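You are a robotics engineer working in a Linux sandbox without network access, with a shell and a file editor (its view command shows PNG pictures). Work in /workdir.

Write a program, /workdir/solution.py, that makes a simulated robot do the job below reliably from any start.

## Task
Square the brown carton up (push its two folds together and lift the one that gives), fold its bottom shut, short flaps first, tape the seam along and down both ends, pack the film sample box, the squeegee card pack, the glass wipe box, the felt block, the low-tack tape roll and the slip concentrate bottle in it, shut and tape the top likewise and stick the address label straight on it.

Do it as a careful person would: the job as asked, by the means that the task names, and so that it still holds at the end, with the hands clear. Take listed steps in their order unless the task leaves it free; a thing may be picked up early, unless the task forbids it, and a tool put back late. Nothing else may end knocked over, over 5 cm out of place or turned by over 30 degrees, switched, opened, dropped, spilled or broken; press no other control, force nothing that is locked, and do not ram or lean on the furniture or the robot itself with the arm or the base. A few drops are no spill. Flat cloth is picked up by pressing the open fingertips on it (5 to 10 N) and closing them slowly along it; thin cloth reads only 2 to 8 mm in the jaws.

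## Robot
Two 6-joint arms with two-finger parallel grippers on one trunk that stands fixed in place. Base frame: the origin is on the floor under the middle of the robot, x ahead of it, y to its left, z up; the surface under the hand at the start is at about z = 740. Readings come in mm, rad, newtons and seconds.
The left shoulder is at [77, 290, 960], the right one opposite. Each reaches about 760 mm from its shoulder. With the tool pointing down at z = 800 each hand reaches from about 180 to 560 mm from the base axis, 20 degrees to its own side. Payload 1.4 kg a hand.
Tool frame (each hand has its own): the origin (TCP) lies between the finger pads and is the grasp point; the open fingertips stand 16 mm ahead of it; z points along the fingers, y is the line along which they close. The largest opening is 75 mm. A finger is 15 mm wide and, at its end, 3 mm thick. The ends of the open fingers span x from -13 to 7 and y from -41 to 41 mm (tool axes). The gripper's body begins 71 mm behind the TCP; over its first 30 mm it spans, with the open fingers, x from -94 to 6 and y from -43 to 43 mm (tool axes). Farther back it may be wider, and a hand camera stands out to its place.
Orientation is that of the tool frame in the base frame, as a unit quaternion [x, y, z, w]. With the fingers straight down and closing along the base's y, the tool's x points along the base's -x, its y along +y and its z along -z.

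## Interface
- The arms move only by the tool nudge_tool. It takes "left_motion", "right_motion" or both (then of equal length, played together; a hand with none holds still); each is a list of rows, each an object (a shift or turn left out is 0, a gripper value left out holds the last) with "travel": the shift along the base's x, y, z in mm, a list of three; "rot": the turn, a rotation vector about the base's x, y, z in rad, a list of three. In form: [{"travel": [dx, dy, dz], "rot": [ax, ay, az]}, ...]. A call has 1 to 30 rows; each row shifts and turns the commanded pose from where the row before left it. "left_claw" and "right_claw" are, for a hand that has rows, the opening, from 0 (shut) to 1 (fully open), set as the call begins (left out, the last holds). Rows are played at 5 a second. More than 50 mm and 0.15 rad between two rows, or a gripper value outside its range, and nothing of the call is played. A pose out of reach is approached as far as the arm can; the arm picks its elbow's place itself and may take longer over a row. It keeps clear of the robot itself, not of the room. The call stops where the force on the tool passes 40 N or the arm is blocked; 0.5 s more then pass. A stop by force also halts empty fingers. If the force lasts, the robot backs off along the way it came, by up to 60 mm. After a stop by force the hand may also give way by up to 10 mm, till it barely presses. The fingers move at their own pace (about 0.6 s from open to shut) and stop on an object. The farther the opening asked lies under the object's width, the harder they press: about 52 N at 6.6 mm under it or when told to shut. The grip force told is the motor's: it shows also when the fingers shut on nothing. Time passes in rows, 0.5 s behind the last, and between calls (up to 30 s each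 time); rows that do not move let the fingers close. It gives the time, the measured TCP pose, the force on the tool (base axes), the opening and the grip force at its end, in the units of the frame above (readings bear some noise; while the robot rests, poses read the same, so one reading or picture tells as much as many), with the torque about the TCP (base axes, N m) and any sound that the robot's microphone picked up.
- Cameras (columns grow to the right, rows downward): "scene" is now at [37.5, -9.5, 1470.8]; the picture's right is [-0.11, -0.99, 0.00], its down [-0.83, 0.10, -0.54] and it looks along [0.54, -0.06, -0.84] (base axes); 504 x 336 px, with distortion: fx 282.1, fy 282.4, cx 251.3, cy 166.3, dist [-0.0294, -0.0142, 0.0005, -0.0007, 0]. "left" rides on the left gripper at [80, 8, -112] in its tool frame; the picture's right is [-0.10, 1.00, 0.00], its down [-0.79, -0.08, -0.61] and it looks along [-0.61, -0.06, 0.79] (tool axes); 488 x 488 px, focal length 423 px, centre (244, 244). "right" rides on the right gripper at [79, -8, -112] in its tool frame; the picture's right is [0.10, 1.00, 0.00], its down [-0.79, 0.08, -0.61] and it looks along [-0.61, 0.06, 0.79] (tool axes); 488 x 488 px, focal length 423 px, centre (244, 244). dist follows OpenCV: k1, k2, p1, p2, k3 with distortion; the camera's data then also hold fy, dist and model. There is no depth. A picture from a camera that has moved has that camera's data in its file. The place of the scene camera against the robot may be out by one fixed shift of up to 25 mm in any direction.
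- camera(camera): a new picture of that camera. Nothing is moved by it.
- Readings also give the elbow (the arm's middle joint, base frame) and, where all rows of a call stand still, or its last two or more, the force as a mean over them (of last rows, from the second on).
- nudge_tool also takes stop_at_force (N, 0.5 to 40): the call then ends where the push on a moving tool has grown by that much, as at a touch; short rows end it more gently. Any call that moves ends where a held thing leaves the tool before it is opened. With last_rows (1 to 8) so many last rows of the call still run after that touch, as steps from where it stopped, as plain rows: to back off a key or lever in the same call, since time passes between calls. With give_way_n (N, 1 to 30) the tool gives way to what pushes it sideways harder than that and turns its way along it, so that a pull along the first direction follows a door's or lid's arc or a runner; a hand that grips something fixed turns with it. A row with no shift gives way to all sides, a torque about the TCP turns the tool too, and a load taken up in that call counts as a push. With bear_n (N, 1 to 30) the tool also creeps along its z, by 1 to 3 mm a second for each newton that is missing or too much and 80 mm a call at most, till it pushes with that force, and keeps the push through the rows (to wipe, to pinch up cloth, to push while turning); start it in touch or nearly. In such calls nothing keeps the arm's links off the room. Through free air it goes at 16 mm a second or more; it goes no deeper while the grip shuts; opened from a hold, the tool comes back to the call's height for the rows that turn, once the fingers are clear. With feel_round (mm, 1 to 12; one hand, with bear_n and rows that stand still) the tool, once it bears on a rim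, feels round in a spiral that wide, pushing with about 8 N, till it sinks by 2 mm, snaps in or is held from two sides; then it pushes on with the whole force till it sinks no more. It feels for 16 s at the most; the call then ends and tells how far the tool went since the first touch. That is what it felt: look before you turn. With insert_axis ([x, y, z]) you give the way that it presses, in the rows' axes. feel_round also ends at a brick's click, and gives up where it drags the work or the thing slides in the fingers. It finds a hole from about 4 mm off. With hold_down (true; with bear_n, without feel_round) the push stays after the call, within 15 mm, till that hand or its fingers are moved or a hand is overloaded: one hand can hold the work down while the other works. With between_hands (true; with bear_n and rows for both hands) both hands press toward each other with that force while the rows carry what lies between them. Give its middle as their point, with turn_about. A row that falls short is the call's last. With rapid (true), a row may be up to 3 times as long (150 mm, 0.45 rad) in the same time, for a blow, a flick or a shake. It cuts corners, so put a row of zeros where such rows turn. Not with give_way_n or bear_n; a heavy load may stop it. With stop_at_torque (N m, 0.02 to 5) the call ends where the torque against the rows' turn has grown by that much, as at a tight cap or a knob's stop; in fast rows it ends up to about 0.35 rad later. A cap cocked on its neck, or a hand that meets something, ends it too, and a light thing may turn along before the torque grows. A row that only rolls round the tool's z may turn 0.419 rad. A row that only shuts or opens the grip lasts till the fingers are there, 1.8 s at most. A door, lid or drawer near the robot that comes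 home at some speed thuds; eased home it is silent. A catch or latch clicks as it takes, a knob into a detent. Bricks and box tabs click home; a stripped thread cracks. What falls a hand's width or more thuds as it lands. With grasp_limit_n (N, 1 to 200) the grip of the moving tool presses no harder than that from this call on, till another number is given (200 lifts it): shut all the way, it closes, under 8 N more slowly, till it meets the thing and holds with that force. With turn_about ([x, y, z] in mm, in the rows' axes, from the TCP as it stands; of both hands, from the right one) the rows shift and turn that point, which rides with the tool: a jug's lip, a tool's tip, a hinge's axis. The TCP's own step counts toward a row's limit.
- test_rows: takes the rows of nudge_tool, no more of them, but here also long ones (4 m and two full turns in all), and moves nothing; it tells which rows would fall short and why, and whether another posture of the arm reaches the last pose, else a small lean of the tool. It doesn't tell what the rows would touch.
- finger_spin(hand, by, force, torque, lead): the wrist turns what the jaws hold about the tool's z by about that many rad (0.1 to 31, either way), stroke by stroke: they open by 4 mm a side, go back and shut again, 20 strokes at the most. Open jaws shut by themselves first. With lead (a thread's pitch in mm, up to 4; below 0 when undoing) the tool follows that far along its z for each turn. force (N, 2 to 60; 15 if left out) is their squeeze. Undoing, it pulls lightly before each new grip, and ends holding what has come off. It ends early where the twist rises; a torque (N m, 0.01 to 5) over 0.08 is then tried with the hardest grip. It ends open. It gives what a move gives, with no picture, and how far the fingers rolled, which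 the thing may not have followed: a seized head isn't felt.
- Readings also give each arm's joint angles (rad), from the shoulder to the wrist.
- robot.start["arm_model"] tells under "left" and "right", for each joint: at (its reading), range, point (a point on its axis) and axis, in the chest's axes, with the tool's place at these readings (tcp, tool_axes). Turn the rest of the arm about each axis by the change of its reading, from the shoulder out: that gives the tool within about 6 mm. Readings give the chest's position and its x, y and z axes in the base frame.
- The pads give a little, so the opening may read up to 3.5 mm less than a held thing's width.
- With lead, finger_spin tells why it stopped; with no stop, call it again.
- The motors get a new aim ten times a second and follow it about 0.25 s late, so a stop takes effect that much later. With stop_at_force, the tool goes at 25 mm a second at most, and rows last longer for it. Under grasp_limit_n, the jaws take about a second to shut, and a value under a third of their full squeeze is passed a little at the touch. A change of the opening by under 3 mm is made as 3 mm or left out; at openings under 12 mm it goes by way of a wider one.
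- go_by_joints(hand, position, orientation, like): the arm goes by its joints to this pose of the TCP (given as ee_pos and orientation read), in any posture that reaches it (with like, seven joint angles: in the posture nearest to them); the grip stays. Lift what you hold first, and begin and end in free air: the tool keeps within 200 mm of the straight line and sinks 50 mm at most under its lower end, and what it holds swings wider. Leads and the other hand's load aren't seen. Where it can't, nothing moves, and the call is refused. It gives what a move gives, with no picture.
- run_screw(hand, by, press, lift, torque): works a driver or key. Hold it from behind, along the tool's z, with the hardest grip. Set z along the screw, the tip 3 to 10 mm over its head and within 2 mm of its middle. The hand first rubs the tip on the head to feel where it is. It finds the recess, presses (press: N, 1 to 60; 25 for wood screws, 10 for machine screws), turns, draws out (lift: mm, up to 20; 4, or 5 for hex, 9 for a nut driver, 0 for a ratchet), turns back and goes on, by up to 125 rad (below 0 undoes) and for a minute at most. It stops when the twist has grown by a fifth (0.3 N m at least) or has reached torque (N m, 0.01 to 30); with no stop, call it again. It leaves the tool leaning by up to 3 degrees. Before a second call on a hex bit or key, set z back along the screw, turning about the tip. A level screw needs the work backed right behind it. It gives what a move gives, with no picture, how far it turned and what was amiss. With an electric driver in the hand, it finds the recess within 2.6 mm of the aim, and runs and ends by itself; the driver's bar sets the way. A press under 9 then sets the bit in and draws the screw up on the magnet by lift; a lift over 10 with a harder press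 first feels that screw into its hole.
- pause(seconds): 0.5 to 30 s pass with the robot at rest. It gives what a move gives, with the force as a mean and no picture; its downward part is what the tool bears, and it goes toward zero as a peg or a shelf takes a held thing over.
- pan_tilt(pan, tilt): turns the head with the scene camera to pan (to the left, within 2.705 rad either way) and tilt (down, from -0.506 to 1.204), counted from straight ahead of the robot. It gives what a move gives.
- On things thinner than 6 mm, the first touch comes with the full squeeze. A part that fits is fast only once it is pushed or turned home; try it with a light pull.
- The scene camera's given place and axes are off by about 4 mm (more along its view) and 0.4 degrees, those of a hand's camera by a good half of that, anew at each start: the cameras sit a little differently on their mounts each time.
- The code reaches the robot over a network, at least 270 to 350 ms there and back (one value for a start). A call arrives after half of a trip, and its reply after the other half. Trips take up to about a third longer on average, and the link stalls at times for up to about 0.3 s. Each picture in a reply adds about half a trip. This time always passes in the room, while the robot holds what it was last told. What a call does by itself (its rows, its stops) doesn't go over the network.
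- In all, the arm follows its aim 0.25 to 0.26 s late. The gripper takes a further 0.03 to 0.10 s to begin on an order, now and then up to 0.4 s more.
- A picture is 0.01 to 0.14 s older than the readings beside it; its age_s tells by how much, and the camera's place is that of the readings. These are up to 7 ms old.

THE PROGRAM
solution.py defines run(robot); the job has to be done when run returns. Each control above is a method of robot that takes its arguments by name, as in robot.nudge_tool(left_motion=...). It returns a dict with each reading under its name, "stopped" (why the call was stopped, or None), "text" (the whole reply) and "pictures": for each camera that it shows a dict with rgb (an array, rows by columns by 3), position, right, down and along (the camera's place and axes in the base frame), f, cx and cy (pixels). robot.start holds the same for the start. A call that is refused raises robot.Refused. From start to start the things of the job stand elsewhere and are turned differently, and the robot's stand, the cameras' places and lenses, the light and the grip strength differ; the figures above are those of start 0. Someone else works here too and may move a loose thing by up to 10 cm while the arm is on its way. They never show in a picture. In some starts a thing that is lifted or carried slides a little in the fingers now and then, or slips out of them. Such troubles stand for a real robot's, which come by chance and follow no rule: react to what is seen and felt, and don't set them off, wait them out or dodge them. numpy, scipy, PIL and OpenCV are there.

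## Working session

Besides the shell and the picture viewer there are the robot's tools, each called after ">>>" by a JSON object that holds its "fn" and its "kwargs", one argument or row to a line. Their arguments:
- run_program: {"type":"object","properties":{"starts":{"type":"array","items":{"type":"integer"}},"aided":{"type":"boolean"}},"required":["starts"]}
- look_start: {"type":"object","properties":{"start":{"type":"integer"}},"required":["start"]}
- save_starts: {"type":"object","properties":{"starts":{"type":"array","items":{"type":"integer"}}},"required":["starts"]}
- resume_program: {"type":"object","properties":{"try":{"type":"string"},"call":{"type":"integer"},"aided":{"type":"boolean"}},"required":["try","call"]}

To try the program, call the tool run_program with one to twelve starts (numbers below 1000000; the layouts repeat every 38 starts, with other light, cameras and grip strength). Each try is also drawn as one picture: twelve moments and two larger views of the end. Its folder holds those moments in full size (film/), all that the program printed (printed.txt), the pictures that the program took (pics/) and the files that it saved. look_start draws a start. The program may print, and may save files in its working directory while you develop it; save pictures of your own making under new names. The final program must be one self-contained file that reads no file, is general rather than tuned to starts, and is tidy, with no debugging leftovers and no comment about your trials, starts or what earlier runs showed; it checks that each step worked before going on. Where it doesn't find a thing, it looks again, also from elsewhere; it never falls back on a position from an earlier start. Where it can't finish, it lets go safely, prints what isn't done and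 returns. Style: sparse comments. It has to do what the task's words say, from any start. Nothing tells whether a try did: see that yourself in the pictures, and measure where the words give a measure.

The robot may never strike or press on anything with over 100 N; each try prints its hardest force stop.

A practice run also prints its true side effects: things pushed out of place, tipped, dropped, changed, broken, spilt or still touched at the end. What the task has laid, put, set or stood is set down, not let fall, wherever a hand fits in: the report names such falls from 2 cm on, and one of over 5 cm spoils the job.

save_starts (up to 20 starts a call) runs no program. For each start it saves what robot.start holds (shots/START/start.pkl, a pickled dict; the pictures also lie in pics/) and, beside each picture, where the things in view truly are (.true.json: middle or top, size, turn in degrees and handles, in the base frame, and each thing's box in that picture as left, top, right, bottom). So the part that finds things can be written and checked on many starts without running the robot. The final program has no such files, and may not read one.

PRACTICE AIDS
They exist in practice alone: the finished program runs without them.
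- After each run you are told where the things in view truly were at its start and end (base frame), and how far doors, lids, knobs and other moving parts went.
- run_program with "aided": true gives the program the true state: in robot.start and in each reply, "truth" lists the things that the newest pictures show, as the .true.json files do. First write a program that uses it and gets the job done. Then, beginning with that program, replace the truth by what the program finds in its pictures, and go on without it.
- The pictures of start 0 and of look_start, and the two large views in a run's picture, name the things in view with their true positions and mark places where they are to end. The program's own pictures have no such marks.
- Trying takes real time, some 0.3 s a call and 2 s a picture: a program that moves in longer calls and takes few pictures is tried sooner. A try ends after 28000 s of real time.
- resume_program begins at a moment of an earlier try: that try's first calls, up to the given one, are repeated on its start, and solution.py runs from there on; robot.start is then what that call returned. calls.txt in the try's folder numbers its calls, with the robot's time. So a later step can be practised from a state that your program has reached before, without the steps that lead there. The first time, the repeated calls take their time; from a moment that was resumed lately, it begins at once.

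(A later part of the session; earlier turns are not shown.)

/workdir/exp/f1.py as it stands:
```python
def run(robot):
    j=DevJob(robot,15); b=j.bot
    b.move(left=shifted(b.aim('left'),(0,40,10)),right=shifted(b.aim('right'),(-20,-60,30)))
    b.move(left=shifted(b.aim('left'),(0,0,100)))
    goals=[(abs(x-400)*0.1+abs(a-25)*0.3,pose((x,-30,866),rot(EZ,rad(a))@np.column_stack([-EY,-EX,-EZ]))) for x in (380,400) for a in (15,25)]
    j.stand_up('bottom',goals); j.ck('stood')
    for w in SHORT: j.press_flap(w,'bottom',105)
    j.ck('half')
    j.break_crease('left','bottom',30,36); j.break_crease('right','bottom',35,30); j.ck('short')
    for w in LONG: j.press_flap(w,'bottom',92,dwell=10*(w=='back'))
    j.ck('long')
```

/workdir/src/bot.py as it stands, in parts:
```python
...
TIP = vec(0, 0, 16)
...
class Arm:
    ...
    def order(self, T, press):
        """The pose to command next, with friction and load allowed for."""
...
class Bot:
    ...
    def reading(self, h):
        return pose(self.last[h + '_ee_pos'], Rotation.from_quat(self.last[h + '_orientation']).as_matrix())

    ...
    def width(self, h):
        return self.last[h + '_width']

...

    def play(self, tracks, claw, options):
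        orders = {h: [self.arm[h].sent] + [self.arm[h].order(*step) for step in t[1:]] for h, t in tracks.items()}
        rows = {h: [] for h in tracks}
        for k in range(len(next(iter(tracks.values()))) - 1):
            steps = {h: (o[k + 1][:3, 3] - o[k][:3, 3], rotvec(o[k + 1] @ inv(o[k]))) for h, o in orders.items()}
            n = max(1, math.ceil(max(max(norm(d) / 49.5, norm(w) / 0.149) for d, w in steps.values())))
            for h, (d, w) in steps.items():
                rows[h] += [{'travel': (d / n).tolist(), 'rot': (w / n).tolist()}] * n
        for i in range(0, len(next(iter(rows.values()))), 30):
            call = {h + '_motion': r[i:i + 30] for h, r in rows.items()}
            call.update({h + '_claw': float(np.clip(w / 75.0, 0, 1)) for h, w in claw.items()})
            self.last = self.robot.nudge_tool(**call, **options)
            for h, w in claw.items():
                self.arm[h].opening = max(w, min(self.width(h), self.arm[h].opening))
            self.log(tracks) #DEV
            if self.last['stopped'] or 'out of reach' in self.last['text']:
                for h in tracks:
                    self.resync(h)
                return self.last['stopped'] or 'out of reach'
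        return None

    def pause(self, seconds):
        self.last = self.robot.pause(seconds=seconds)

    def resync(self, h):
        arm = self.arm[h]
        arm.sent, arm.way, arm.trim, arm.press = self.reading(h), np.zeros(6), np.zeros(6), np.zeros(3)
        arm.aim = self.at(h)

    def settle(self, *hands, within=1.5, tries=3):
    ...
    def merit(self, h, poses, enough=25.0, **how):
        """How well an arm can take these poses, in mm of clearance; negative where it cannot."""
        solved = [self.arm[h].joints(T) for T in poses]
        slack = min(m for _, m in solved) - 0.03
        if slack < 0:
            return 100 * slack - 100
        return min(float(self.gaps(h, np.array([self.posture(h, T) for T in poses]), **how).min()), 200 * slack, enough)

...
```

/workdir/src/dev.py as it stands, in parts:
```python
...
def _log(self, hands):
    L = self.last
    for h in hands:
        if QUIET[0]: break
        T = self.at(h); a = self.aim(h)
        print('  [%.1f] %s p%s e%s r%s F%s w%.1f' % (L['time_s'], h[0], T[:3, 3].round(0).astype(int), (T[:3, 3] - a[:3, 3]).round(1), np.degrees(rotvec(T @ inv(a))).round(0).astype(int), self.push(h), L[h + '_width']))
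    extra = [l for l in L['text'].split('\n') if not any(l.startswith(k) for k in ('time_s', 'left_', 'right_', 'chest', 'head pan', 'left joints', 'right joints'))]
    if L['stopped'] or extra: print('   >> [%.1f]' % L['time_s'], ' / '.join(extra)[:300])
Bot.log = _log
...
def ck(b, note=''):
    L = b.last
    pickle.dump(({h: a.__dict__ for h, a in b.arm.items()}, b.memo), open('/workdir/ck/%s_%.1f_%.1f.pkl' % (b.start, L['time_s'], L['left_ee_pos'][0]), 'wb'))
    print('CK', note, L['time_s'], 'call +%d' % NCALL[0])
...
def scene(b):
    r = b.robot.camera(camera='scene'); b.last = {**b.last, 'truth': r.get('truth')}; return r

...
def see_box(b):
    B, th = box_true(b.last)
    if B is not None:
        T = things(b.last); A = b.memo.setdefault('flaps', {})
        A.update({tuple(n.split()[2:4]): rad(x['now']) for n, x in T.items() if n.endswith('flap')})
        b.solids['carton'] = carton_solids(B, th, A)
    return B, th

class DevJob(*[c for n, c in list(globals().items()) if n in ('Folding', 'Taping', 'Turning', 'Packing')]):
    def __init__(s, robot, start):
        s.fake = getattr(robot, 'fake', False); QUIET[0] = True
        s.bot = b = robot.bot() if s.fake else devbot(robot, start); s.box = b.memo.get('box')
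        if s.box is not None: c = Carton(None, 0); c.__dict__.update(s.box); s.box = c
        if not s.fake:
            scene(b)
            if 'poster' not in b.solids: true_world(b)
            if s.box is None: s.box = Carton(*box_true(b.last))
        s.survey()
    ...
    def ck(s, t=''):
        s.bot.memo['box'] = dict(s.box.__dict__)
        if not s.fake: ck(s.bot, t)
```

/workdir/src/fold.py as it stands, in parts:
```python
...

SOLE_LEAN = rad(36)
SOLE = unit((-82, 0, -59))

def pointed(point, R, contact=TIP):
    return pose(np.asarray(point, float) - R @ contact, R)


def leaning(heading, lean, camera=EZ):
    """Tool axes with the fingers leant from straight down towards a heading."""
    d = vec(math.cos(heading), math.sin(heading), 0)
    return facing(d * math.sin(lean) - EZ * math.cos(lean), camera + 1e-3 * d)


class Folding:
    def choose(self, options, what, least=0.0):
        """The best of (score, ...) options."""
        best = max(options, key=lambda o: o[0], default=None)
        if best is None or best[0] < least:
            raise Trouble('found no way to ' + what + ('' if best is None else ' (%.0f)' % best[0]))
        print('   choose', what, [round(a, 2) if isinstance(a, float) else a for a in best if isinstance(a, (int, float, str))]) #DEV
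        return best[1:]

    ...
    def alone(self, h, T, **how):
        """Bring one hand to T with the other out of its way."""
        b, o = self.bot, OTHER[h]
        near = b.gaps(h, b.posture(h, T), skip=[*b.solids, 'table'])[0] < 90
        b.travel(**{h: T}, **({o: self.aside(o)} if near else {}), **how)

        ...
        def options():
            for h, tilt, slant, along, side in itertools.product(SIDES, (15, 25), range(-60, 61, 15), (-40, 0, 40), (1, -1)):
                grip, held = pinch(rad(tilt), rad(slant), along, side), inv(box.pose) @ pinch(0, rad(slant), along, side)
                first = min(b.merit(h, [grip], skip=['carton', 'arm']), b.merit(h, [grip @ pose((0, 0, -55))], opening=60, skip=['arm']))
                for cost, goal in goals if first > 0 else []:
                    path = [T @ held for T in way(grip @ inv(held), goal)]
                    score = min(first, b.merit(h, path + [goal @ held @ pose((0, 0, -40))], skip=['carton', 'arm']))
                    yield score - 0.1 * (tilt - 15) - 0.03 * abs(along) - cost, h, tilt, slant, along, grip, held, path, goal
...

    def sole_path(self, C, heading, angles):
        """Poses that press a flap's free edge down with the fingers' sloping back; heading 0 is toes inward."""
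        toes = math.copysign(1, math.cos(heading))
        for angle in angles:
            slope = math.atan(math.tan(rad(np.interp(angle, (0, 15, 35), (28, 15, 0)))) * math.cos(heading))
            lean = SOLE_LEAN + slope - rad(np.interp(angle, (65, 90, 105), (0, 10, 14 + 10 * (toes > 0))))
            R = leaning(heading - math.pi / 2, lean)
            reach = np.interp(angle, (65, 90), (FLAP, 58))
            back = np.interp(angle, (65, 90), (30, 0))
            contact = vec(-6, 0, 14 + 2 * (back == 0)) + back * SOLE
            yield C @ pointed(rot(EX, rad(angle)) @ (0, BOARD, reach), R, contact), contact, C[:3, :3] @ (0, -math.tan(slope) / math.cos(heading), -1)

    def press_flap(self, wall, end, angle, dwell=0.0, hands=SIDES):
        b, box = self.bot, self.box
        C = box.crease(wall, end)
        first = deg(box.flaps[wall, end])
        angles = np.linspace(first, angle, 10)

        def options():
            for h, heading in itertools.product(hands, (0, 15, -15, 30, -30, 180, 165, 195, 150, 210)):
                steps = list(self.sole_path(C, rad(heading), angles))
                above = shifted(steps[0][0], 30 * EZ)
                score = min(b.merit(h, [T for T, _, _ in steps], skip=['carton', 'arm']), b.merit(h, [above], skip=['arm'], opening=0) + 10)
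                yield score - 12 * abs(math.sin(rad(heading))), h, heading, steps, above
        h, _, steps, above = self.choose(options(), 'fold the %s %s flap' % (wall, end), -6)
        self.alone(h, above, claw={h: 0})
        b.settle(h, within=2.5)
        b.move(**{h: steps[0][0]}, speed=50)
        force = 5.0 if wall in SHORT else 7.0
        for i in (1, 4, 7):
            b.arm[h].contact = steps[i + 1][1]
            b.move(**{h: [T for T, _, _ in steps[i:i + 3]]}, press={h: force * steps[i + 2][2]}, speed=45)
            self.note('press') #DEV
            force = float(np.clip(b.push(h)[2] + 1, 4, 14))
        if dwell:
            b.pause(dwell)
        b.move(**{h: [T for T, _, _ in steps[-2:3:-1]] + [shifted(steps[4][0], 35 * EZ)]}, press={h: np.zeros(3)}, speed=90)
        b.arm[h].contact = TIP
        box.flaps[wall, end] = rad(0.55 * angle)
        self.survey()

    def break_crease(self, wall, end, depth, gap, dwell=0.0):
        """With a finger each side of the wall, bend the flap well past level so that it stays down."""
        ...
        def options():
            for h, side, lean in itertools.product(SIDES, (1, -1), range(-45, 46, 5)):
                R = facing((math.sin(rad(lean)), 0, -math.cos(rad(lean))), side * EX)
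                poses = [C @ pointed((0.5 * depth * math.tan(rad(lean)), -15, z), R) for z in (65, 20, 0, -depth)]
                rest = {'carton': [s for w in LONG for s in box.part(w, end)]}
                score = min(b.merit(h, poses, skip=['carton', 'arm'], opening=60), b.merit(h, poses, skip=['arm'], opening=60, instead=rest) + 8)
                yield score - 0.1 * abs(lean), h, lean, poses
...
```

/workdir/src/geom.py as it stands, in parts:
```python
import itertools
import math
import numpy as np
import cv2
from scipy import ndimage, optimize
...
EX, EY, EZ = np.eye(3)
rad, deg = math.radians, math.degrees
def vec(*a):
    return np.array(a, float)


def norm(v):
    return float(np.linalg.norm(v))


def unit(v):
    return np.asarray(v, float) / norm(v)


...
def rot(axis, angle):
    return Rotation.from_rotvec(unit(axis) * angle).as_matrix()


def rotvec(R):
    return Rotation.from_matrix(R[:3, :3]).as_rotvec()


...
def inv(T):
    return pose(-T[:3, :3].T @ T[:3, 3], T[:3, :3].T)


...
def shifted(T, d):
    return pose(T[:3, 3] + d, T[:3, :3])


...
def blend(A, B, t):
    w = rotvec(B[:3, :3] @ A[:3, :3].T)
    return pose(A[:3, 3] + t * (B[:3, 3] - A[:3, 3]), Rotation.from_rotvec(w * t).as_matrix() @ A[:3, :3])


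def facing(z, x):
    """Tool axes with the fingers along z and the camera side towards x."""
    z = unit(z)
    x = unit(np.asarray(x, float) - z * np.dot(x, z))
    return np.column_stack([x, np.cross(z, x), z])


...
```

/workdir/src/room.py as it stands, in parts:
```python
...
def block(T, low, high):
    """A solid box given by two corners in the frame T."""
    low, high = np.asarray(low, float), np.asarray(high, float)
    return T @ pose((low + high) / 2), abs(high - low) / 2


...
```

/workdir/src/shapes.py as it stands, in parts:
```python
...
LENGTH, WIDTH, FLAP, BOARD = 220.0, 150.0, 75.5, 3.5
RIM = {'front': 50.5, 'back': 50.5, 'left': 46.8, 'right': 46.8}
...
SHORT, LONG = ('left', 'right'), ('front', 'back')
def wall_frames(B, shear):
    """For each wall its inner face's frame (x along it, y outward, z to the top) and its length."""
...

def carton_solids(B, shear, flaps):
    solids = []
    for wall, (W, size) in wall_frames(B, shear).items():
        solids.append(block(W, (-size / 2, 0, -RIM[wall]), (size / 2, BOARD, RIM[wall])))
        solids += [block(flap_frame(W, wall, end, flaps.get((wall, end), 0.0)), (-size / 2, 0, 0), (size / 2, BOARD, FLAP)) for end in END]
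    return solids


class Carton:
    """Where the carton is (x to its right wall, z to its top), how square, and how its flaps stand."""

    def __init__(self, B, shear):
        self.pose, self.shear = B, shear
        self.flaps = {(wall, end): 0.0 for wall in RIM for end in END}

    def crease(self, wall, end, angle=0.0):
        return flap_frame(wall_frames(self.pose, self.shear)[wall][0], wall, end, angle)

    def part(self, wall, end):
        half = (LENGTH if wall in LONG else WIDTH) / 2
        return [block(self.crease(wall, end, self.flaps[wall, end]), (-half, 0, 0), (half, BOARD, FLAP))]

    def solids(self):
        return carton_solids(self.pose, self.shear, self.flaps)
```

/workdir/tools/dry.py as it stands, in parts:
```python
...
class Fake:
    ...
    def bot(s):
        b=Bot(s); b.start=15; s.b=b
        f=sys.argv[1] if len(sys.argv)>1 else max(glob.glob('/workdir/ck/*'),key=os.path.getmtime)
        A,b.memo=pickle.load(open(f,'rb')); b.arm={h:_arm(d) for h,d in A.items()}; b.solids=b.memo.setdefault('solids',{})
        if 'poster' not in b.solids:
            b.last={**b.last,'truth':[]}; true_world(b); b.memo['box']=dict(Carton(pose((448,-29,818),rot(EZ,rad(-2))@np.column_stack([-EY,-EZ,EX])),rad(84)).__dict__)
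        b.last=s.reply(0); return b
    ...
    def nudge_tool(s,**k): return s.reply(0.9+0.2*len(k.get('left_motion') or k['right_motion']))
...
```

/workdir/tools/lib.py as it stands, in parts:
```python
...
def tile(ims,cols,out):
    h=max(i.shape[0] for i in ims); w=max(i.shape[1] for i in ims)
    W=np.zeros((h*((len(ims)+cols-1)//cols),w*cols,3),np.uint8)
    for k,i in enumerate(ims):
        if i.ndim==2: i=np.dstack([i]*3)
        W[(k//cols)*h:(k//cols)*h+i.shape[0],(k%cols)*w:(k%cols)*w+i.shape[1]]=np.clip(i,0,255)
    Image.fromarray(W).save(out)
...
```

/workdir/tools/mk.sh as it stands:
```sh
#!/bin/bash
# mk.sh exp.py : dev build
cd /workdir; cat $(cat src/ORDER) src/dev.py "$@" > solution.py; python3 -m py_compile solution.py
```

```bash
cd /workdir && python3 - <<'E'
s=open('src/fold.py').read()
a=s.index('SOLE_LEAN'); e=s.index('def pointed')
s=s[:a]+'''RIDGES = np.array([(-44, 12, -46), (-44, -12, -46), (4, 17, -46), (4, -17, -46)], float)


'''+s[e:]
a=s.index('def leaning'); e=s.index('class Folding')
s=s[:a]+'''def leaning(heading, lean, roll=0.0):
    """Tool axes with the fingers leant from straight down towards a heading; the camera is on top at no roll."""
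    d = vec(math.cos(heading), math.sin(heading), 0)
    return facing(d * math.sin(lean) - EZ * math.cos(lean), d * math.cos(lean) + EZ * math.sin(lean)) @ rot(EZ, roll)


def sole_path(C, heading, roll, angles):
    """Poses that bear down on a flap's free edge with a flank of the shut fingers; heading 0 is tips inward."""
    toes = math.copysign(1, math.cos(heading))
    R = leaning(heading - math.pi / 2, rad(55), roll)
    ridges = RIDGES @ R.T
    rise = np.arctan2(ridges[:, 2], toes * ridges[:, 1])
    ridge = unit(RIDGES[np.argmin(rise)])
    reach = abs(math.cos(rise.min())) / max(abs((R @ ridge)[1]), 0.5)
    for angle in angles:
        slope = rad(np.interp(angle, (0, 15, 35), (28, 15, 0)))
        want = -toes * slope + rad(np.interp(angle, (60, 90, 105), (0, 20, 22 + 10 * (toes > 0))))
        radius, back = np.interp(angle, (60, 85), (FLAP, 58)), np.interp(angle, (60, 85), (28 * reach, 0))
        contact = TIP + ridge * back + vec(5 * np.sign(ridge[0]), 3 * np.sign(ridge[1]), -2) * min(back / 10, 1)
        T = pointed(rot(EX, rad(angle)) @ (0, BOARD, radius), rot(EX, toes * (want - rise.min())) @ R, contact)
        yield C @ T, contact, C[:3, :3] @ (0, -math.tan(slope), -1)


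'''+s[e:]
a=s.index('    def sole_path'); e=s.index('    def press_flap')
s=s[:a]+s[e:]
a=s.index("            for h, heading in itertools.product(hands, (0, 15"); e=s.index("        self.alone(h, above, claw={h: 0})")
s=s[:a]+'''            for h, heading, roll in itertools.product(hands, (0, 20, -20, 180, 160, 200), range(-90, 91, 30)):
                steps = list(sole_path(C, rad(heading), rad(roll), angles))
                above = shifted(steps[0][0], 30 * EZ)
                score = b.merit(h, [above] + [T for T, _, _ in steps[::3]], skip=['arm'], opening=0, instead=rest)
                yield score - 10 * abs(math.sin(rad(heading))) - 0.04 * abs(roll), h, heading, roll, steps, above
        h, _, _, steps, above = self.choose(options(), 'fold the %s %s flap' % (wall, end), -8)
'''+s[e:]
s=s.replace('''        angles = np.linspace(first, angle, 10)
''','''        angles = np.linspace(first, angle, 10)
        rest = {'carton': box.solids(but=[(wall, end)] + [(w, end) for w in RIM if box.flaps[w, end] > rad(30)])}
''')
s=s.replace("rest = {'carton': [s for w in LONG for s in box.part(w, end)]}","rest = {'carton': [box.flap(w, end) for w in LONG]}")
open('src/fold.py','w').write(s)
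s=open('src/shapes.py').read()
a=s.index('def carton_solids'); e=s.index('class Carton')
s=s[:a]+s[e:]
a=s.index('    def part(')
s=s[:a]+'''    def flap(self, wall, end):
        half = (LENGTH if wall in LONG else WIDTH) / 2
        return block(self.crease(wall, end, self.flaps[wall, end]), (-half, 0, 0), (half, BOARD, FLAP))

    def solids(self, but=()):
        walls = [block(W, (-size / 2, 0, -RIM[wall]), (size / 2, BOARD, RIM[wall]))
                 for wall, (W, size) in wall_frames(self.pose, self.shear).items()]
        return walls + [self.flap(*key) for key in self.flaps if key not in but]
'''
open('src/shapes.py','w').write(s)
s=open('src/dev.py').read()
s=s.replace("        b.solids['carton'] = carton_solids(B, th, A)","        c = Carton(B, th); c.flaps.update(A); b.solids['carton'] = c.solids()")
s=s.replace("if L['stopped'] or extra: print","extra = [l for l in extra if l and not l.startswith('stops so far')]\n    if L['stopped'] or extra: print")
open('src/dev.py','w').write(s)
E
tools/mk.sh exp/f1.py && python3 tools/dry.py ck/15_59.1_450.4.pkl
```

```text
  !! margin right -0.03 [0.58, 0.91, 0.74, 1.56, 2.03, 0.58]
   choose stand the carton up [17.07, 'left', 25, 30, 0]
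   choose fold the left bottom flap [-1.23, 'right', 160, -60]
   choose fold the right bottom flap [6.13, 'right', 200, 30]
   choose set the left bottom flap [5.22, 'right', 15]
   choose set the right bottom flap [3.08, 'right', -20]
   choose fold the front bottom flap [18.39, 'left', -20, -30]
   choose fold the back bottom flap [14.35, 'right', 180, 60]
dry: 47 calls, 121 s sim, 4.8 s cpu
```

>>> {"fn": "resume_program", "kwargs": {
  "try": "runs/011_start15",
  "call": 37,
  "aided": true
}}

```text
start 15: the program crashed; ended at 60 s after 1 calls; force stops 0; side effects: none; picture: runs/029_start15/film.png
truly, at the start (base frame, mm): brown carton middle [445.0, 35.0, 742.0], turned -90.0 degrees; film sample box middle [599.0, 401.0, 758.0], turned -113.0 degrees; brown carton inside top [400.0, 35.0, 818.0], turned -90.0 degrees; squeegee card pack middle [481.0, 327.0, 749.0], turned 11.0 degrees; glass wipe box middle [629.0, 127.0, 754.0], turned 49.0 degrees; felt block middle [365.0, 252.0, 752.0], turned 155.0 degrees; low-tack tape roll middle [314.0, 398.0, 749.0], turned 112.0 degrees; slip concentrate bottle middle [697.0, 279.0, 775.0], turned -142.0 degrees; brown carton left bottom flap middle [360.0, 70.0, 748.0], turned to 0.0 degrees (shut 90.0, open 0.0); brown carton back bottom flap middle [356.0, -115.0, 751.0], turned to 0.0 degrees (shut 90.0, open 0.0); brown carton front bottom flap middle [356.0, 35.0, 742.0], turned to 0.0 degrees (shut 90.0, open 0.0); brown carton left wall middle [445.0, 70.0, 748.0], turned to 2.0 degrees (shut 90.0, open 0.0); brown carton back wall middle [445.0, -115.0, 751.0], turned to 178.0 degrees (shut 90.0, open 0.0); brown carton left top flap middle [530.0, 70.0, 748.0], turned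 to 0.0 degrees (shut 90.0, open 0.0); brown carton front top flap middle [534.0, 35.0, 742.0], turned to 0.0 degrees (shut 90.0, open 0.0); brown carton back top flap middle [534.0, -115.0, 751.0], turned to 0.0 degrees (shut 90.0, open 0.0)
truly, at the end (base frame, mm): brown carton middle [449.0, -21.0, 742.0], turned -92.0 degrees; film sample box middle [599.0, 401.0, 758.0], turned -113.0 degrees; squeegee card pack middle [481.0, 327.0, 749.0], turned 11.0 degrees; glass wipe box middle [629.0, 127.0, 754.0], turned 49.0 degrees; felt block middle [365.0, 252.0, 752.0], turned 155.0 degrees; low-tack tape roll middle [314.0, 398.0, 749.0], turned 112.0 degrees; address label middle [630.0, -285.0, 815.0], turned -90.0 degrees; brown carton back wall middle [448.0, -37.0, 895.0], turned to 96.0 degrees (shut 90.0, open 0.0); brown carton left wall middle [452.0, 83.0, 818.0], turned to 84.0 degrees (shut 90.0, open 0.0); brown carton right wall middle [445.0, -141.0, 818.0], turned to 84.0 degrees (shut 90.0, open 0.0); brown carton back top flap middle [537.0, -40.0, 895.0], turned to -1.1 degrees (shut 90.0, open 0.0); brown carton back bottom flap middle [359.0, -34.0, 895.0], turned to 0.0 degrees (shut 90.0, open 0.0); brown carton left bottom flap middle [367.0, 86.0, 818.0], turned to 0.0 degrees (shut 90.0, open 0.0); brown carton left top flap middle [537.0, 79.0, 818.0], turned to 1.3 degrees (shut 90.0, open 0.0); brown carton right top flap middle [530.0, -144.0, 818.0], turned to -0.0 degrees (shut 90.0, open 0.0); brown carton right bottom flap middle [360.0, -138.0, 818.0], turned to -0.0 degrees (shut 90.0, open 0.0)
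truly, parts that move: brown carton left bottom flap turns from 90 (shut) to 0 (open) degrees: 0 at the start, 0 to 0 on the way, 0 at the end; brown carton back bottom flap turns from 90 (shut) to 0 (open) degrees: 0 at the start, 0 to 0 on the way, 0 at the end; brown carton front bottom flap turns from 90 (shut) to 0 (open) degrees: 0 at the start, 0 to 0 on the way, 0 at the end; brown carton left wall turns from 90 (shut) to 0 (open) degrees: 2 at the start, 2 to 84 on the way, 84 at the end; brown carton back wall turns from 90 (shut) to 0 (open) degrees: 178 at the start, 96 to 178 on the way, 96 at the end; brown carton left top flap turns from 90 (shut) to 0 (open) degrees: 0 at the start, 0 to 1.3 on the way, 1.3 at the end; brown carton front top flap turns from 90 (shut) to 0 (open) degrees: 0 at the start, 0 to 0 on the way, 0 at the end; brown carton back top flap turns from 90 (shut) to 0 (open) degrees: 0 at the start, -1.1 to 0 on the way, -1.1 at the end
Traceback (most recent call last):
  File "solution.py", line 936, in run
    j=DevJob(robot,15); b=j.bot
  File "solution.py", line 915, in __init__
    s.bot = b = robot.bot() if s.fake else devbot(robot, start); s.box = b.memo.get('box')
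                ~~~~~~~~~^^
Refused: no such method
```

```bash
cd /workdir && sed -i "s/s.fake = getattr(robot, 'fake', False)/s.fake = type(robot).__name__ == 'Fake'/" src/dev.py && tools/mk.sh exp/f1.py
```

```text
(no output)
```

>>> {"fn": "resume_program", "kwargs": {
  "try": "runs/011_start15",
  "call": 37,
  "aided": true
}}

```text
start 15: the program ran to its end; ended at 216 s after 88 calls; force stops 0; side effects: none; picture: runs/030_start15/film.png
truly, at the start (base frame, mm): brown carton middle [445.0, 35.0, 742.0], turned -90.0 degrees; film sample box middle [599.0, 401.0, 758.0], turned -113.0 degrees; brown carton inside top [400.0, 35.0, 818.0], turned -90.0 degrees; squeegee card pack middle [481.0, 327.0, 749.0], turned 11.0 degrees; glass wipe box middle [629.0, 127.0, 754.0], turned 49.0 degrees; felt block middle [365.0, 252.0, 752.0], turned 155.0 degrees; low-tack tape roll middle [314.0, 398.0, 749.0], turned 112.0 degrees; slip concentrate bottle middle [697.0, 279.0, 775.0], turned -142.0 degrees; brown carton left bottom flap middle [360.0, 70.0, 748.0], turned to 0.0 degrees (shut 90.0, open 0.0); brown carton back bottom flap middle [356.0, -115.0, 751.0], turned to 0.0 degrees (shut 90.0, open 0.0); brown carton front bottom flap middle [356.0, 35.0, 742.0], turned to 0.0 degrees (shut 90.0, open 0.0); brown carton left wall middle [445.0, 70.0, 748.0], turned to 2.0 degrees (shut 90.0, open 0.0); brown carton back wall middle [445.0, -115.0, 751.0], turned to 178.0 degrees (shut 90.0, open 0.0); brown carton left top flap middle [530.0, 70.0, 748.0], turned to 0.0 degrees (shut 90.0, open 0.0); brown carton front top flap middle [534.0, 35.0, 742.0], turned to 0.0 degrees (shut 90.0, open 0.0); brown carton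 back top flap middle [534.0, -115.0, 751.0], turned to 0.0 degrees (shut 90.0, open 0.0)
truly, at the end (base frame, mm): brown carton middle [287.0, -33.0, 866.0], turned -73.0 degrees; film sample box middle [599.0, 401.0, 758.0], turned -113.0 degrees; brown carton inside top [360.0, -10.0, 911.0], turned -73.0 degrees; squeegee card pack middle [481.0, 327.0, 749.0], turned 11.0 degrees; glass wipe box middle [629.0, 127.0, 754.0], turned 49.0 degrees; felt block middle [365.0, 252.0, 752.0], turned 155.0 degrees; low-tack tape roll middle [314.0, 398.0, 749.0], turned 112.0 degrees; slip concentrate bottle middle [697.0, 279.0, 775.0], turned -142.0 degrees; address label middle [630.0, -285.0, 815.0], turned -90.0 degrees; brown carton back bottom flap middle [427.0, 10.0, 955.0], turned to 9.7 degrees (shut 90.0, open 0.0); brown carton right bottom flap middle [382.0, -81.0, 917.0], turned to 83.5 degrees (shut 90.0, open 0.0); brown carton back wall middle [433.0, 12.0, 866.0], turned to 90.1 degrees (shut 90.0, open 0.0); brown carton left bottom flap middle [338.0, 60.0, 917.0], turned to 83.6 degrees (shut 90.0, open 0.0); brown carton front bottom flap middle [302.0, -28.0, 951.0], turned to 25.6 degrees (shut 90.0, open 0.0); brown carton left wall middle [327.0, 97.0, 866.0], turned to 89.9 degrees (shut 90.0, open 0.0); brown carton back top flap middle [430.0, 11.0, 778.0], turned to 5.5 degrees (shut 90.0, open 0.0)
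truly, parts that move: brown carton left bottom flap turns from 90 (shut) to 0 (open) degrees: 0 at the start, 0 to 140.8 on the way, 83.6 at the end; brown carton back bottom flap turns from 90 (shut) to 0 (open) degrees: 0 at the start, -16.3 to 12.2 on the way, 9.7 at the end; brown carton front bottom flap turns from 90 (shut) to 0 (open) degrees: 0 at the start, -1.6 to 42.2 on the way, 25.6 at the end; brown carton left wall turns from 90 (shut) to 0 (open) degrees: 2 at the start, 2 to 90.7 on the way, 89.9 at the end; brown carton back wall turns from 90 (shut) to 0 (open) degrees: 178 at the start, 89.3 to 178 on the way, 90.1 at the end; brown carton left top flap turns from 90 (shut) to 0 (open) degrees: 0 at the start, 0 to 1.3 on the way, 0.2 at the end; brown carton front top flap turns from 90 (shut) to 0 (open) degrees: 0 at the start, -12.4 to 4.1 on the way, 4.1 at the end; brown carton back top flap turns from 90 (shut) to 0 (open) degrees: 0 at the start, -1.1 to 18.3 on the way, 5.5 at the end
 box 395,-15,866 yaw-73 sh88 Bb-4 Lb65 Rb129 | l e0,1,0 F0,0,-1 r e-4,-4,-5 F0,-1,8 
survey 126s box 393,-9,866 yaw-74 sh87 Bb-4 Lb59 Rb68 | l e0,1,0 F0,0,-1 r e-3,1,-5 F-1,0,0 
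CK half 125.7 call +39
   choose set the left bottom flap [6.07, 'left', 20]
level 136s box 392,-9,866 yaw-74 sh87 Bb-4 Lb108 Rb68 | l e-6,4,-8 F0,0,4 r e1,4,1 F0,0,-1 
deep 138s box 392,-7,866 yaw-74 sh87 Bb-4 Lb134 | l e-5,2,-6 F0,0,4 r e1,5,1 F0,0,-1 
   >> [140.4] stopped in row 3 (left hand): the held thing left the tool; the commanded pose is now the measured one
squeezed 140s box 391,-6,866 yaw-74 sh88 Bb-4 Lb140 | l e0,0,0 F0,0,0 r e1,5,1 F0,0,-1 stopped in row 3 (left hand): the held thing left the tool; the commanded pose is now the measured one
survey 145s box 394,1,866 yaw-75 sh87 Bb-4 Lb79 Rb68 | l e0,1,-1 F0,0,0 r e1,5,1 F0,0,-1 
   choose set the right bottom flap [3.82, 'right', -20]
level 155s box 393,1,866 yaw-76 sh88 Bb-4 Lb79 Rb111 | l e-1,0,-1 F0,1,-2 r e-12,-5,-11 F0,0,3 
deep 157s box 393,1,866 yaw-75 sh87 Bb-4 Rb134 | l e-1,0,-2 F0,1,-2 r e-13,-6,-4 F-2,0,5 
squeezed 159s box 390,5,866 yaw-74 sh90 Bb-4 Rb148 | l e-1,0,-2 F0,1,-2 r e-14,-5,-5 F-2,0,3 
survey 164s box 394,-7,866 yaw-73 sh87 Bb-4 Lb78 Rb97 | l e-1,0,-2 F0,1,-2 r e-4,0,-2 F0,0,-1 
CK short 163.5 call +65
   choose fold the front bottom flap [21.65, 'left', 0, -30]
press 174s box 414,-3,866 yaw-74 sh89 Bb-4 Fb11 Lb79 Rb83 Bt5 Ft-2 | l e-3,-4,8 F-2,-1,9 r e-4,5,-2 F0,0,1 
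press 176s box 432,0,863 yaw-74 sh91 Bb-4 Fb21 Lb80 Rb83 Bt18 Ft-12 | l e1,-6,31 F-4,0,17 r e-4,5,-2 F0,0,1 
press 179s box 422,-1,865 yaw-74 sh91 Bb-4 Fb25 Lb81 Bt10 Ft-5 | l e26,6,57 F-1,2,24 r e-4,5,-2 F0,0,1 
survey 183s box 393,-3,866 yaw-74 sh90 Bb-4 Fb35 Lb84 Bt4 | l e-1,2,-3 F1,0,0 r e-4,5,-2 F0,0,1 
   choose fold the back bottom flap [14.32, 'right', 180, 60]
press 195s box 384,-8,866 yaw-74 sh90 Bb12 Fb34 Lb84 Bt2 | l e1,-1,-1 F0,0,-1 r e4,2,8 F0,0,10 
press 197s box 364,-14,864 yaw-74 sh90 Bb9 Fb42 Lb86 Rb85 | l e1,-1,-1 F1,0,-1 r e12,4,34 F2,0,16 
   >> [200.6] stopped in row 7 (right hand): the arm was blocked (hand on something outside); the commanded pose is now the measured one
press 201s box 362,-16,866 yaw-74 sh90 Bb9 Fb25 Lb83 Bt5 | l e1,-1,-1 F1,0,-1 r e0,0,0 F0,0,0 stopped in row 7 (right hand): the arm was blocked (hand on something outside); the commanded pose is now the measured one
survey 215s box 359,-10,866 yaw-73 sh90 Bb9 Fb25 Lb83 Bt5 | l e1,-1,-1 F1,0,-1 r e-9,2,-23 F-3,0,-2 
CK long 215.1 call +88
```

```bash
cd /workdir && head -16 runs/030_start15/printed.txt | cut -c1-130; rm -f v/a.png; python3 - <<'E'
exec(open('/workdir/tools/lib.py').read())
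import glob
fs=sorted(glob.glob('runs/030_start15/pics/*scene.png'))[-9:-1]
ims=[cv2.resize(np.array(Image.open(f).convert('RGB'))[90:300,170:400],None,fx=1.7,fy=1.7,interpolation=cv2.INTER_CUBIC) for f in fs]
tile(ims,4,'v/a.png')
E
```

```text
survey 59s box 448,-29,818 yaw-92 z1.00,-0.03,0.00 sh84  | l e9,1,1 F0,0,1 r e8,6,-1 F0,0,0 
  !! margin right -0.03 [0.58, 0.91, 0.74, 1.56, 2.03, 0.58]
   choose stand the carton up [17.07, 'left', 25, 30, 0]
survey 83s box 412,-24,866 yaw-61 sh82  | l e4,1,-2 F1,-1,-1 r e0,0,3 F0,0,-2 
CK stood 83.4 call +13
   choose fold the left bottom flap [-7.22, 'right', 160, -60]
press 96s box 421,-39,866 yaw-61 sh79 Lb15 | l e1,1,1 F0,0,-1 r e1,6,9 F-1,3,5 
press 99s box 409,-39,866 yaw-69 sh87 Lb75 | l e1,1,1 F0,0,-1 r e7,-3,-7 F0,-1,5 
press 102s box 410,-45,866 yaw-69 sh88 Lb113 | l e0,1,1 F0,0,-1 r e0,1,0 F-1,1,5 
survey 105s box 407,-39,866 yaw-70 sh87 Lb59 | l e0,1,1 F0,0,-1 r e7,-1,-1 F1,1,-1 
   choose fold the right bottom flap [9.72, 'right', 200, 30]
press 117s box 403,-29,866 yaw-70 sh86 Lb59 Rb15 | l e0,1,0 F0,0,-1 r e0,-9,9 F2,-2,5 
press 120s box 404,-29,866 yaw-70 sh86 Lb57 Rb59 | l e0,1,0 F0,0,-1 r e0,-1,12 F-1,0,9 
press 123s box 395,-15,866 yaw-73 sh88 Bb-4 Lb65 Rb129 | l e0,1,0 F0,0,-1 r e-4,-4,-5 F0,-1,8 
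survey 126s box 393,-9,866 yaw-74 sh87 Bb-4 Lb59 Rb68 | l e0,1,0 F0,0,-1 r e-3,1,-5 F-1,0,0 
CK half 125.7 call +39
```

View /workdir/v/a.png

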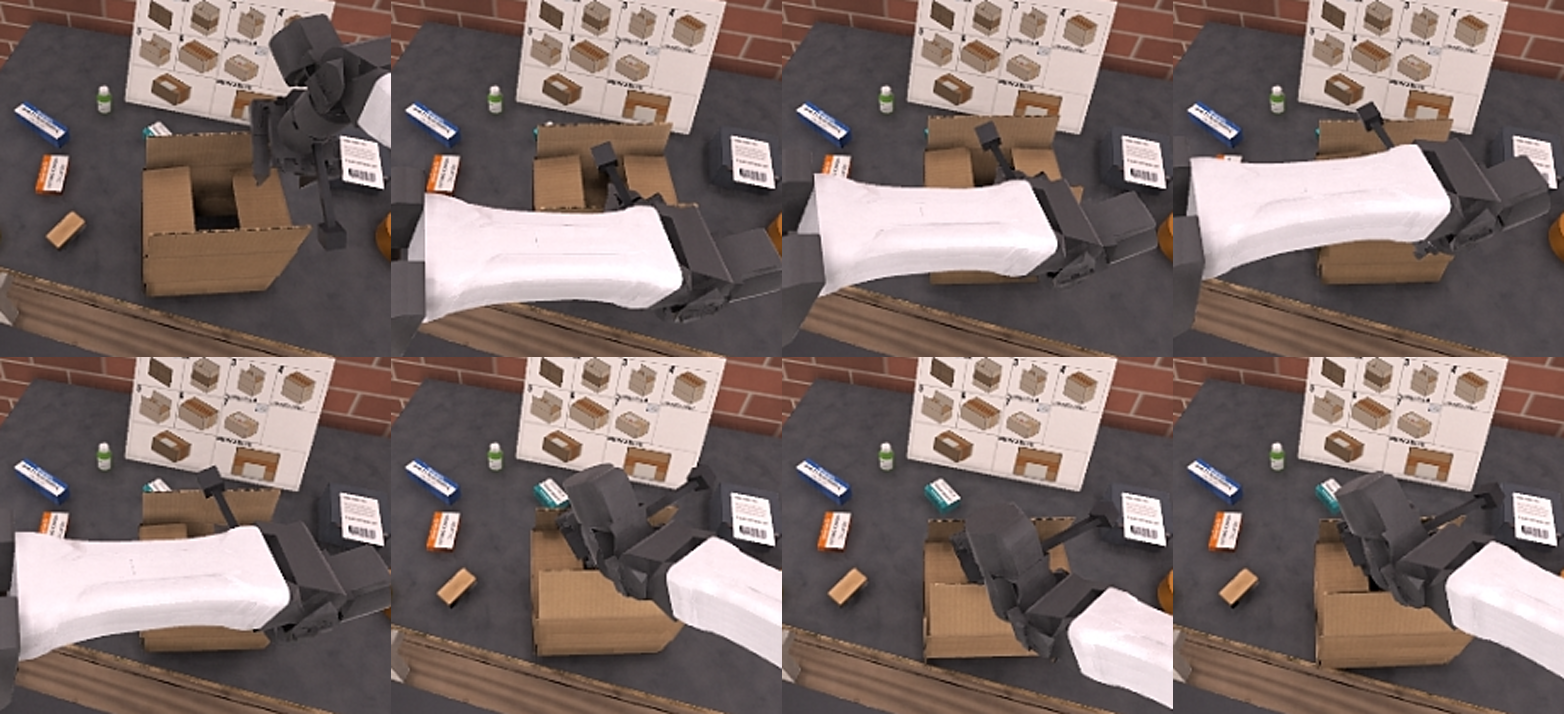

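```bash
cd /workdir
python3 - <<'E'
s=open('src/bot.py').read()
a=s.index('    def play('); e=s.index('    def pause(')
s=s[:a]+'''    def play(self, tracks, claw, options):
        orders = {h: [self.arm[h].sent] + [self.arm[h].order(*step) for step in t[1:]] for h, t in tracks.items()}
        while len(next(iter(orders.values()))) > 1:
            fine = {h: o[:1] for h, o in orders.items()}
            for k in range(len(next(iter(orders.values()))) - 1):
                n = max(max(norm(o[k + 1][:3, 3] - o[k][:3, 3]) / 49.5, norm(rotvec(o[k + 1] @ inv(o[k]))) / 0.149) for o in orders.values())
                n = max(1, math.ceil(n))
                for h, o in orders.items():
                    fine[h] += [blend(o[k], o[k + 1], (i + 1) / n) for i in range(n)]
            call = {h + '_motion': [{'travel': (B[:3, 3] - A[:3, 3]).tolist(), 'rot': rotvec(B @ inv(A)).tolist()}
                                    for A, B in zip(o[:30], o[1:31])] for h, o in fine.items()}
            call.update({h + '_claw': float(np.clip(w / 75.0, 0, 1)) for h, w in claw.items()})
            self.last = self.robot.nudge_tool(**call, **options)
            for h, w in claw.items():
                self.arm[h].opening = max(w, min(self.width(h), self.arm[h].opening))
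            self.log(tracks) #DEV
            stop = self.last['stopped'] or ('out of reach' if 'out of reach' in self.last['text'] else None)
            if not stop:
                orders = {h: o[30:] for h, o in fine.items()}
            elif 'left the tool' in stop and not any(self.arm[h].load[0] for h in tracks):
                row = int(re.search(r'row (\\d+)', stop)[1])
                orders = {h: [self.reading(h)] + o[min(row, len(o) - 1):] for h, o in fine.items()}
            else:
                for h in tracks:
                    self.resync(h)
                return stop
        return None

'''+s[e:]
open('src/bot.py','w').write(s)
s=open('src/geom.py').read(); s=s.replace('import math\n','import math\nimport re\n',1); open('src/geom.py','w').write(s)
s=open('src/fold.py').read()
s=s.replace("(0, 15, 35), (28, 15, 0)","(0, 15, 35), (16, 10, 0)")
open('src/fold.py','w').write(s)
E
cat > exp/f2.py <<'E'
def run(robot):
    j=DevJob(robot,15); b=j.bot
    note=j.note; j.note=lambda t: note(t) if t in ('squeezed','press') else None
    j.break_crease('left','bottom',8,60,15); j.break_crease('left','bottom',8,60,30); j.break_crease('left','bottom',8,60,30)
    j.break_crease('left','bottom',36,22)
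    j.break_crease('right','bottom',36,22); j.ck('short')
    for w in LONG[::-1]: j.press_flap(w,'bottom',92,dwell=15*(w=='front'))
    j.ck('long')
E
tools/mk.sh exp/f2.py && ls -t ck | head -4 && python3 tools/dry.py ck/15_125.7*
```

```text
15_215.1_208.0.pkl
15_163.5_206.4.pkl
15_125.7_207.0.pkl
15_83.4_464.9.pkl
   choose set the left bottom flap [20.64, 'left', 20]
   choose set the left bottom flap [20.64, 'left', 20]
   choose set the left bottom flap [20.64, 'left', 20]
   choose set the left bottom flap [3.68, 'left', 20]
   choose set the right bottom flap [4.32, 'right', -20]Traceback (most recent call last):
  File "/workdir/tools/dry.py", line 22, in <module>
    F=Fake(); t=time.time(); run(F); print('dry: %d calls, %.0f s sim, %.1f s cpu'%(F.n,F.t,time.time()-t))
                             ~~~^^^
  File "<string>", line 949, in run
  File "<string>", line 733, in press_flap
  File "<string>", line 672, in choose
Trouble: found no way to fold the back bottom flap (-13)
```

>>> {"fn": "resume_program", "kwargs": {
  "try": "runs/030_start15",
  "call": 76,
  "aided": true
}}

```text
start 15: the program crashed; ended at 272 s after 53 calls; force stops 0; side effects: none; picture: runs/031_start15/film.png
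truly, at the start (base frame, mm): brown carton middle [445.0, 35.0, 742.0], turned -90.0 degrees; film sample box middle [599.0, 401.0, 758.0], turned -113.0 degrees; brown carton inside top [400.0, 35.0, 818.0], turned -90.0 degrees; squeegee card pack middle [481.0, 327.0, 749.0], turned 11.0 degrees; glass wipe box middle [629.0, 127.0, 754.0], turned 49.0 degrees; felt block middle [365.0, 252.0, 752.0], turned 155.0 degrees; low-tack tape roll middle [314.0, 398.0, 749.0], turned 112.0 degrees; slip concentrate bottle middle [697.0, 279.0, 775.0], turned -142.0 degrees; brown carton left bottom flap middle [360.0, 70.0, 748.0], turned to 0.0 degrees (shut 90.0, open 0.0); brown carton back bottom flap middle [356.0, -115.0, 751.0], turned to 0.0 degrees (shut 90.0, open 0.0); brown carton front bottom flap middle [356.0, 35.0, 742.0], turned to 0.0 degrees (shut 90.0, open 0.0); brown carton left wall middle [445.0, 70.0, 748.0], turned to 2.0 degrees (shut 90.0, open 0.0); brown carton back wall middle [445.0, -115.0, 751.0], turned to 178.0 degrees (shut 90.0, open 0.0); brown carton left top flap middle [530.0, 70.0, 748.0], turned to 0.0 degrees (shut 90.0, open 0.0); brown carton front top flap middle [534.0, 35.0, 742.0], turned to 0.0 degrees (shut 90.0, open 0.0); brown carton back top flap middle [534.0, -115.0, 751.0], turned to 0.0 degrees (shut 90.0, open 0.0)
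truly, at the end (base frame, mm): brown carton middle [313.0, -26.0, 866.0], turned -75.0 degrees; film sample box middle [599.0, 401.0, 758.0], turned -113.0 degrees; brown carton inside top [387.0, -6.0, 911.0], turned -75.0 degrees; squeegee card pack middle [481.0, 327.0, 749.0], turned 11.0 degrees; glass wipe box middle [629.0, 127.0, 754.0], turned 49.0 degrees; felt block middle [365.0, 252.0, 752.0], turned 155.0 degrees; low-tack tape roll middle [314.0, 398.0, 749.0], turned 112.0 degrees; slip concentrate bottle middle [697.0, 279.0, 775.0], turned -142.0 degrees; address label middle [630.0, -285.0, 815.0], turned -90.0 degrees; brown carton right bottom flap middle [408.0, -81.0, 908.0], turned to 97.5 degrees (shut 90.0, open 0.0); brown carton front bottom flap middle [312.0, -26.0, 955.0], turned to -0.4 degrees (shut 90.0, open 0.0); brown carton back bottom flap middle [466.0, 8.0, 955.0], turned to -4.4 degrees (shut 90.0, open 0.0); brown carton right wall middle [416.0, -118.0, 866.0], turned to 87.4 degrees (shut 90.0, open 0.0); brown carton back wall middle [463.0, 7.0, 866.0], turned to 92.6 degrees (shut 90.0, open 0.0); brown carton left bottom flap middle [367.0, 61.0, 917.0], turned to 85.0 degrees (shut 90.0, open 0.0); brown carton left wall middle [359.0, 99.0, 866.0], turned to 87.4 degrees (shut 90.0, open 0.0)
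truly, parts that move: brown carton left bottom flap turns from 90 (shut) to 0 (open) degrees: 0 at the start, 0 to 155.4 on the way, 85 at the end; brown carton back bottom flap turns from 90 (shut) to 0 (open) degrees: 0 at the start, -16.3 to 0.5 on the way, -4.4 at the end; brown carton front bottom flap turns from 90 (shut) to 0 (open) degrees: 0 at the start, -1.6 to 0.8 on the way, -0.4 at the end; brown carton left wall turns from 90 (shut) to 0 (open) degrees: 2 at the start, 2 to 87.5 on the way, 87.4 at the end; brown carton back wall turns from 90 (shut) to 0 (open) degrees: 178 at the start, 87.5 to 178 on the way, 92.6 at the end; brown carton left top flap turns from 90 (shut) to 0 (open) degrees: 0 at the start, 0 to 1.3 on the way, 0.2 at the end; brown carton front top flap turns from 90 (shut) to 0 (open) degrees: 0 at the start, 0 to 1.8 on the way, 1.5 at the end; brown carton back top flap turns from 90 (shut) to 0 (open) degrees: 0 at the start, -1.1 to 0.9 on the way, 0.9 at the end
survey 126s box 393,-9,866 yaw-74 sh87 Bb-4 Lb59 Rb68 | l e0,1,0 F0,0,-1 r e-3,1,-5 F-1,0,0 
   choose set the left bottom flap [20.64, 'left', 20]
squeezed 136s box 393,-9,866 yaw-74 sh88 Bb-4 Lb114 Rb68 | l e-2,2,-7 F0,0,1 r e0,5,1 F0,0,-1 
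survey 156s box 393,-8,866 yaw-74 sh87 Bb-4 Lb68 Rb68 | l e3,-2,-3 F1,0,-2 r e0,5,0 F0,0,-1 
   choose set the left bottom flap [20.63, 'left', 20]
squeezed 164s box 393,-9,866 yaw-74 sh87 Bb-4 Lb114 Rb68 | l e-6,4,-5 F0,0,0 r e0,5,0 F0,0,-1 
survey 199s box 394,-8,866 yaw-74 sh87 Bb-4 Lb68 Rb68 | l e0,0,2 F0,0,-1 r e0,5,0 F0,0,-2 
   choose set the left bottom flap [20.71, 'left', 20]
squeezed 208s box 393,-8,866 yaw-75 sh87 Bb-4 Lb118 Rb68 | l e-7,3,-8 F0,0,1 r e0,5,0 F0,0,-2 
survey 243s box 394,-7,866 yaw-75 sh88 Bb-4 Lb70 Rb68 | l e0,0,-2 F0,0,-1 r e0,5,0 F0,0,-2 
   choose set the left bottom flap [3.58, 'left', 20]
squeezed 250s box 389,-13,866 yaw-77 sh86 Bb-4 Lb155 Rb68 | l e-9,0,-3 F-1,-1,3 r e0,5,0 F0,0,-2 
survey 254s box 387,0,866 yaw-78 sh87 Bb-4 Lb100 Rb68 | l e-2,0,-4 F0,0,-2 r e-1,5,0 F0,0,-2 
   choose set the right bottom flap [3.28, 'right', -20]
squeezed 267s box 382,7,866 yaw-77 sh92 Bb-4 Rb157 | l e0,-3,-1 F0,0,0 r e-14,-6,-5 F-2,0,5 
survey 272s box 387,-9,866 yaw-75 sh87 Bb-4 Lb85 Rb97 | l e0,-3,-1 F0,0,0 r e-3,-2,-8 F0,0,-1 
CK short 271.8 call +53
Traceback (most recent call last):
  File "solution.py", line 949, in run
    for w in LONG[::-1]: j.press_flap(w,'bottom',92,dwell=15*(w=='front'))
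                         ~~~~~~~~~~~~^^^^^^^^^^^^^^^^^^^^^^^^^^^^^^^^^^^^^
  File "solution.py", line 733, in press_flap
    h, _, _, steps, above = self.choose(options(), 'fold the %s %s flap' % (wall, end), -8)
                            ~~~~~~~~~~~^^^^^^^^^^^^^^^^^^^^^^^^^^^^^^^^^^^^^^^^^^^^^^^^^^^^
  File "solution.py", line 672, in choose
    raise Trouble('found no way to ' + what + ('' if best is None else ' (%.0f)' % best[0]))
<run_path>.Trouble: found no way to fold the back bottom flap (-14)
```

```bash
cd /workdir
cat > exp/f3.py <<'E'
def run(robot):
    j=DevJob(robot,15); b=j.bot
    for w in LONG: j.press_flap(w,'bottom',92,dwell=10)
    j.ck('long')
E
tools/mk.sh exp/f3.py && python3 tools/dry.py ck/15_271.8*
```

```text
   choose fold the front bottom flap [21.65, 'left', 0, -30]
   choose fold the back bottom flap [14.53, 'left', 180, -30]
dry: 15 calls, 49 s sim, 0.9 s cpu
```

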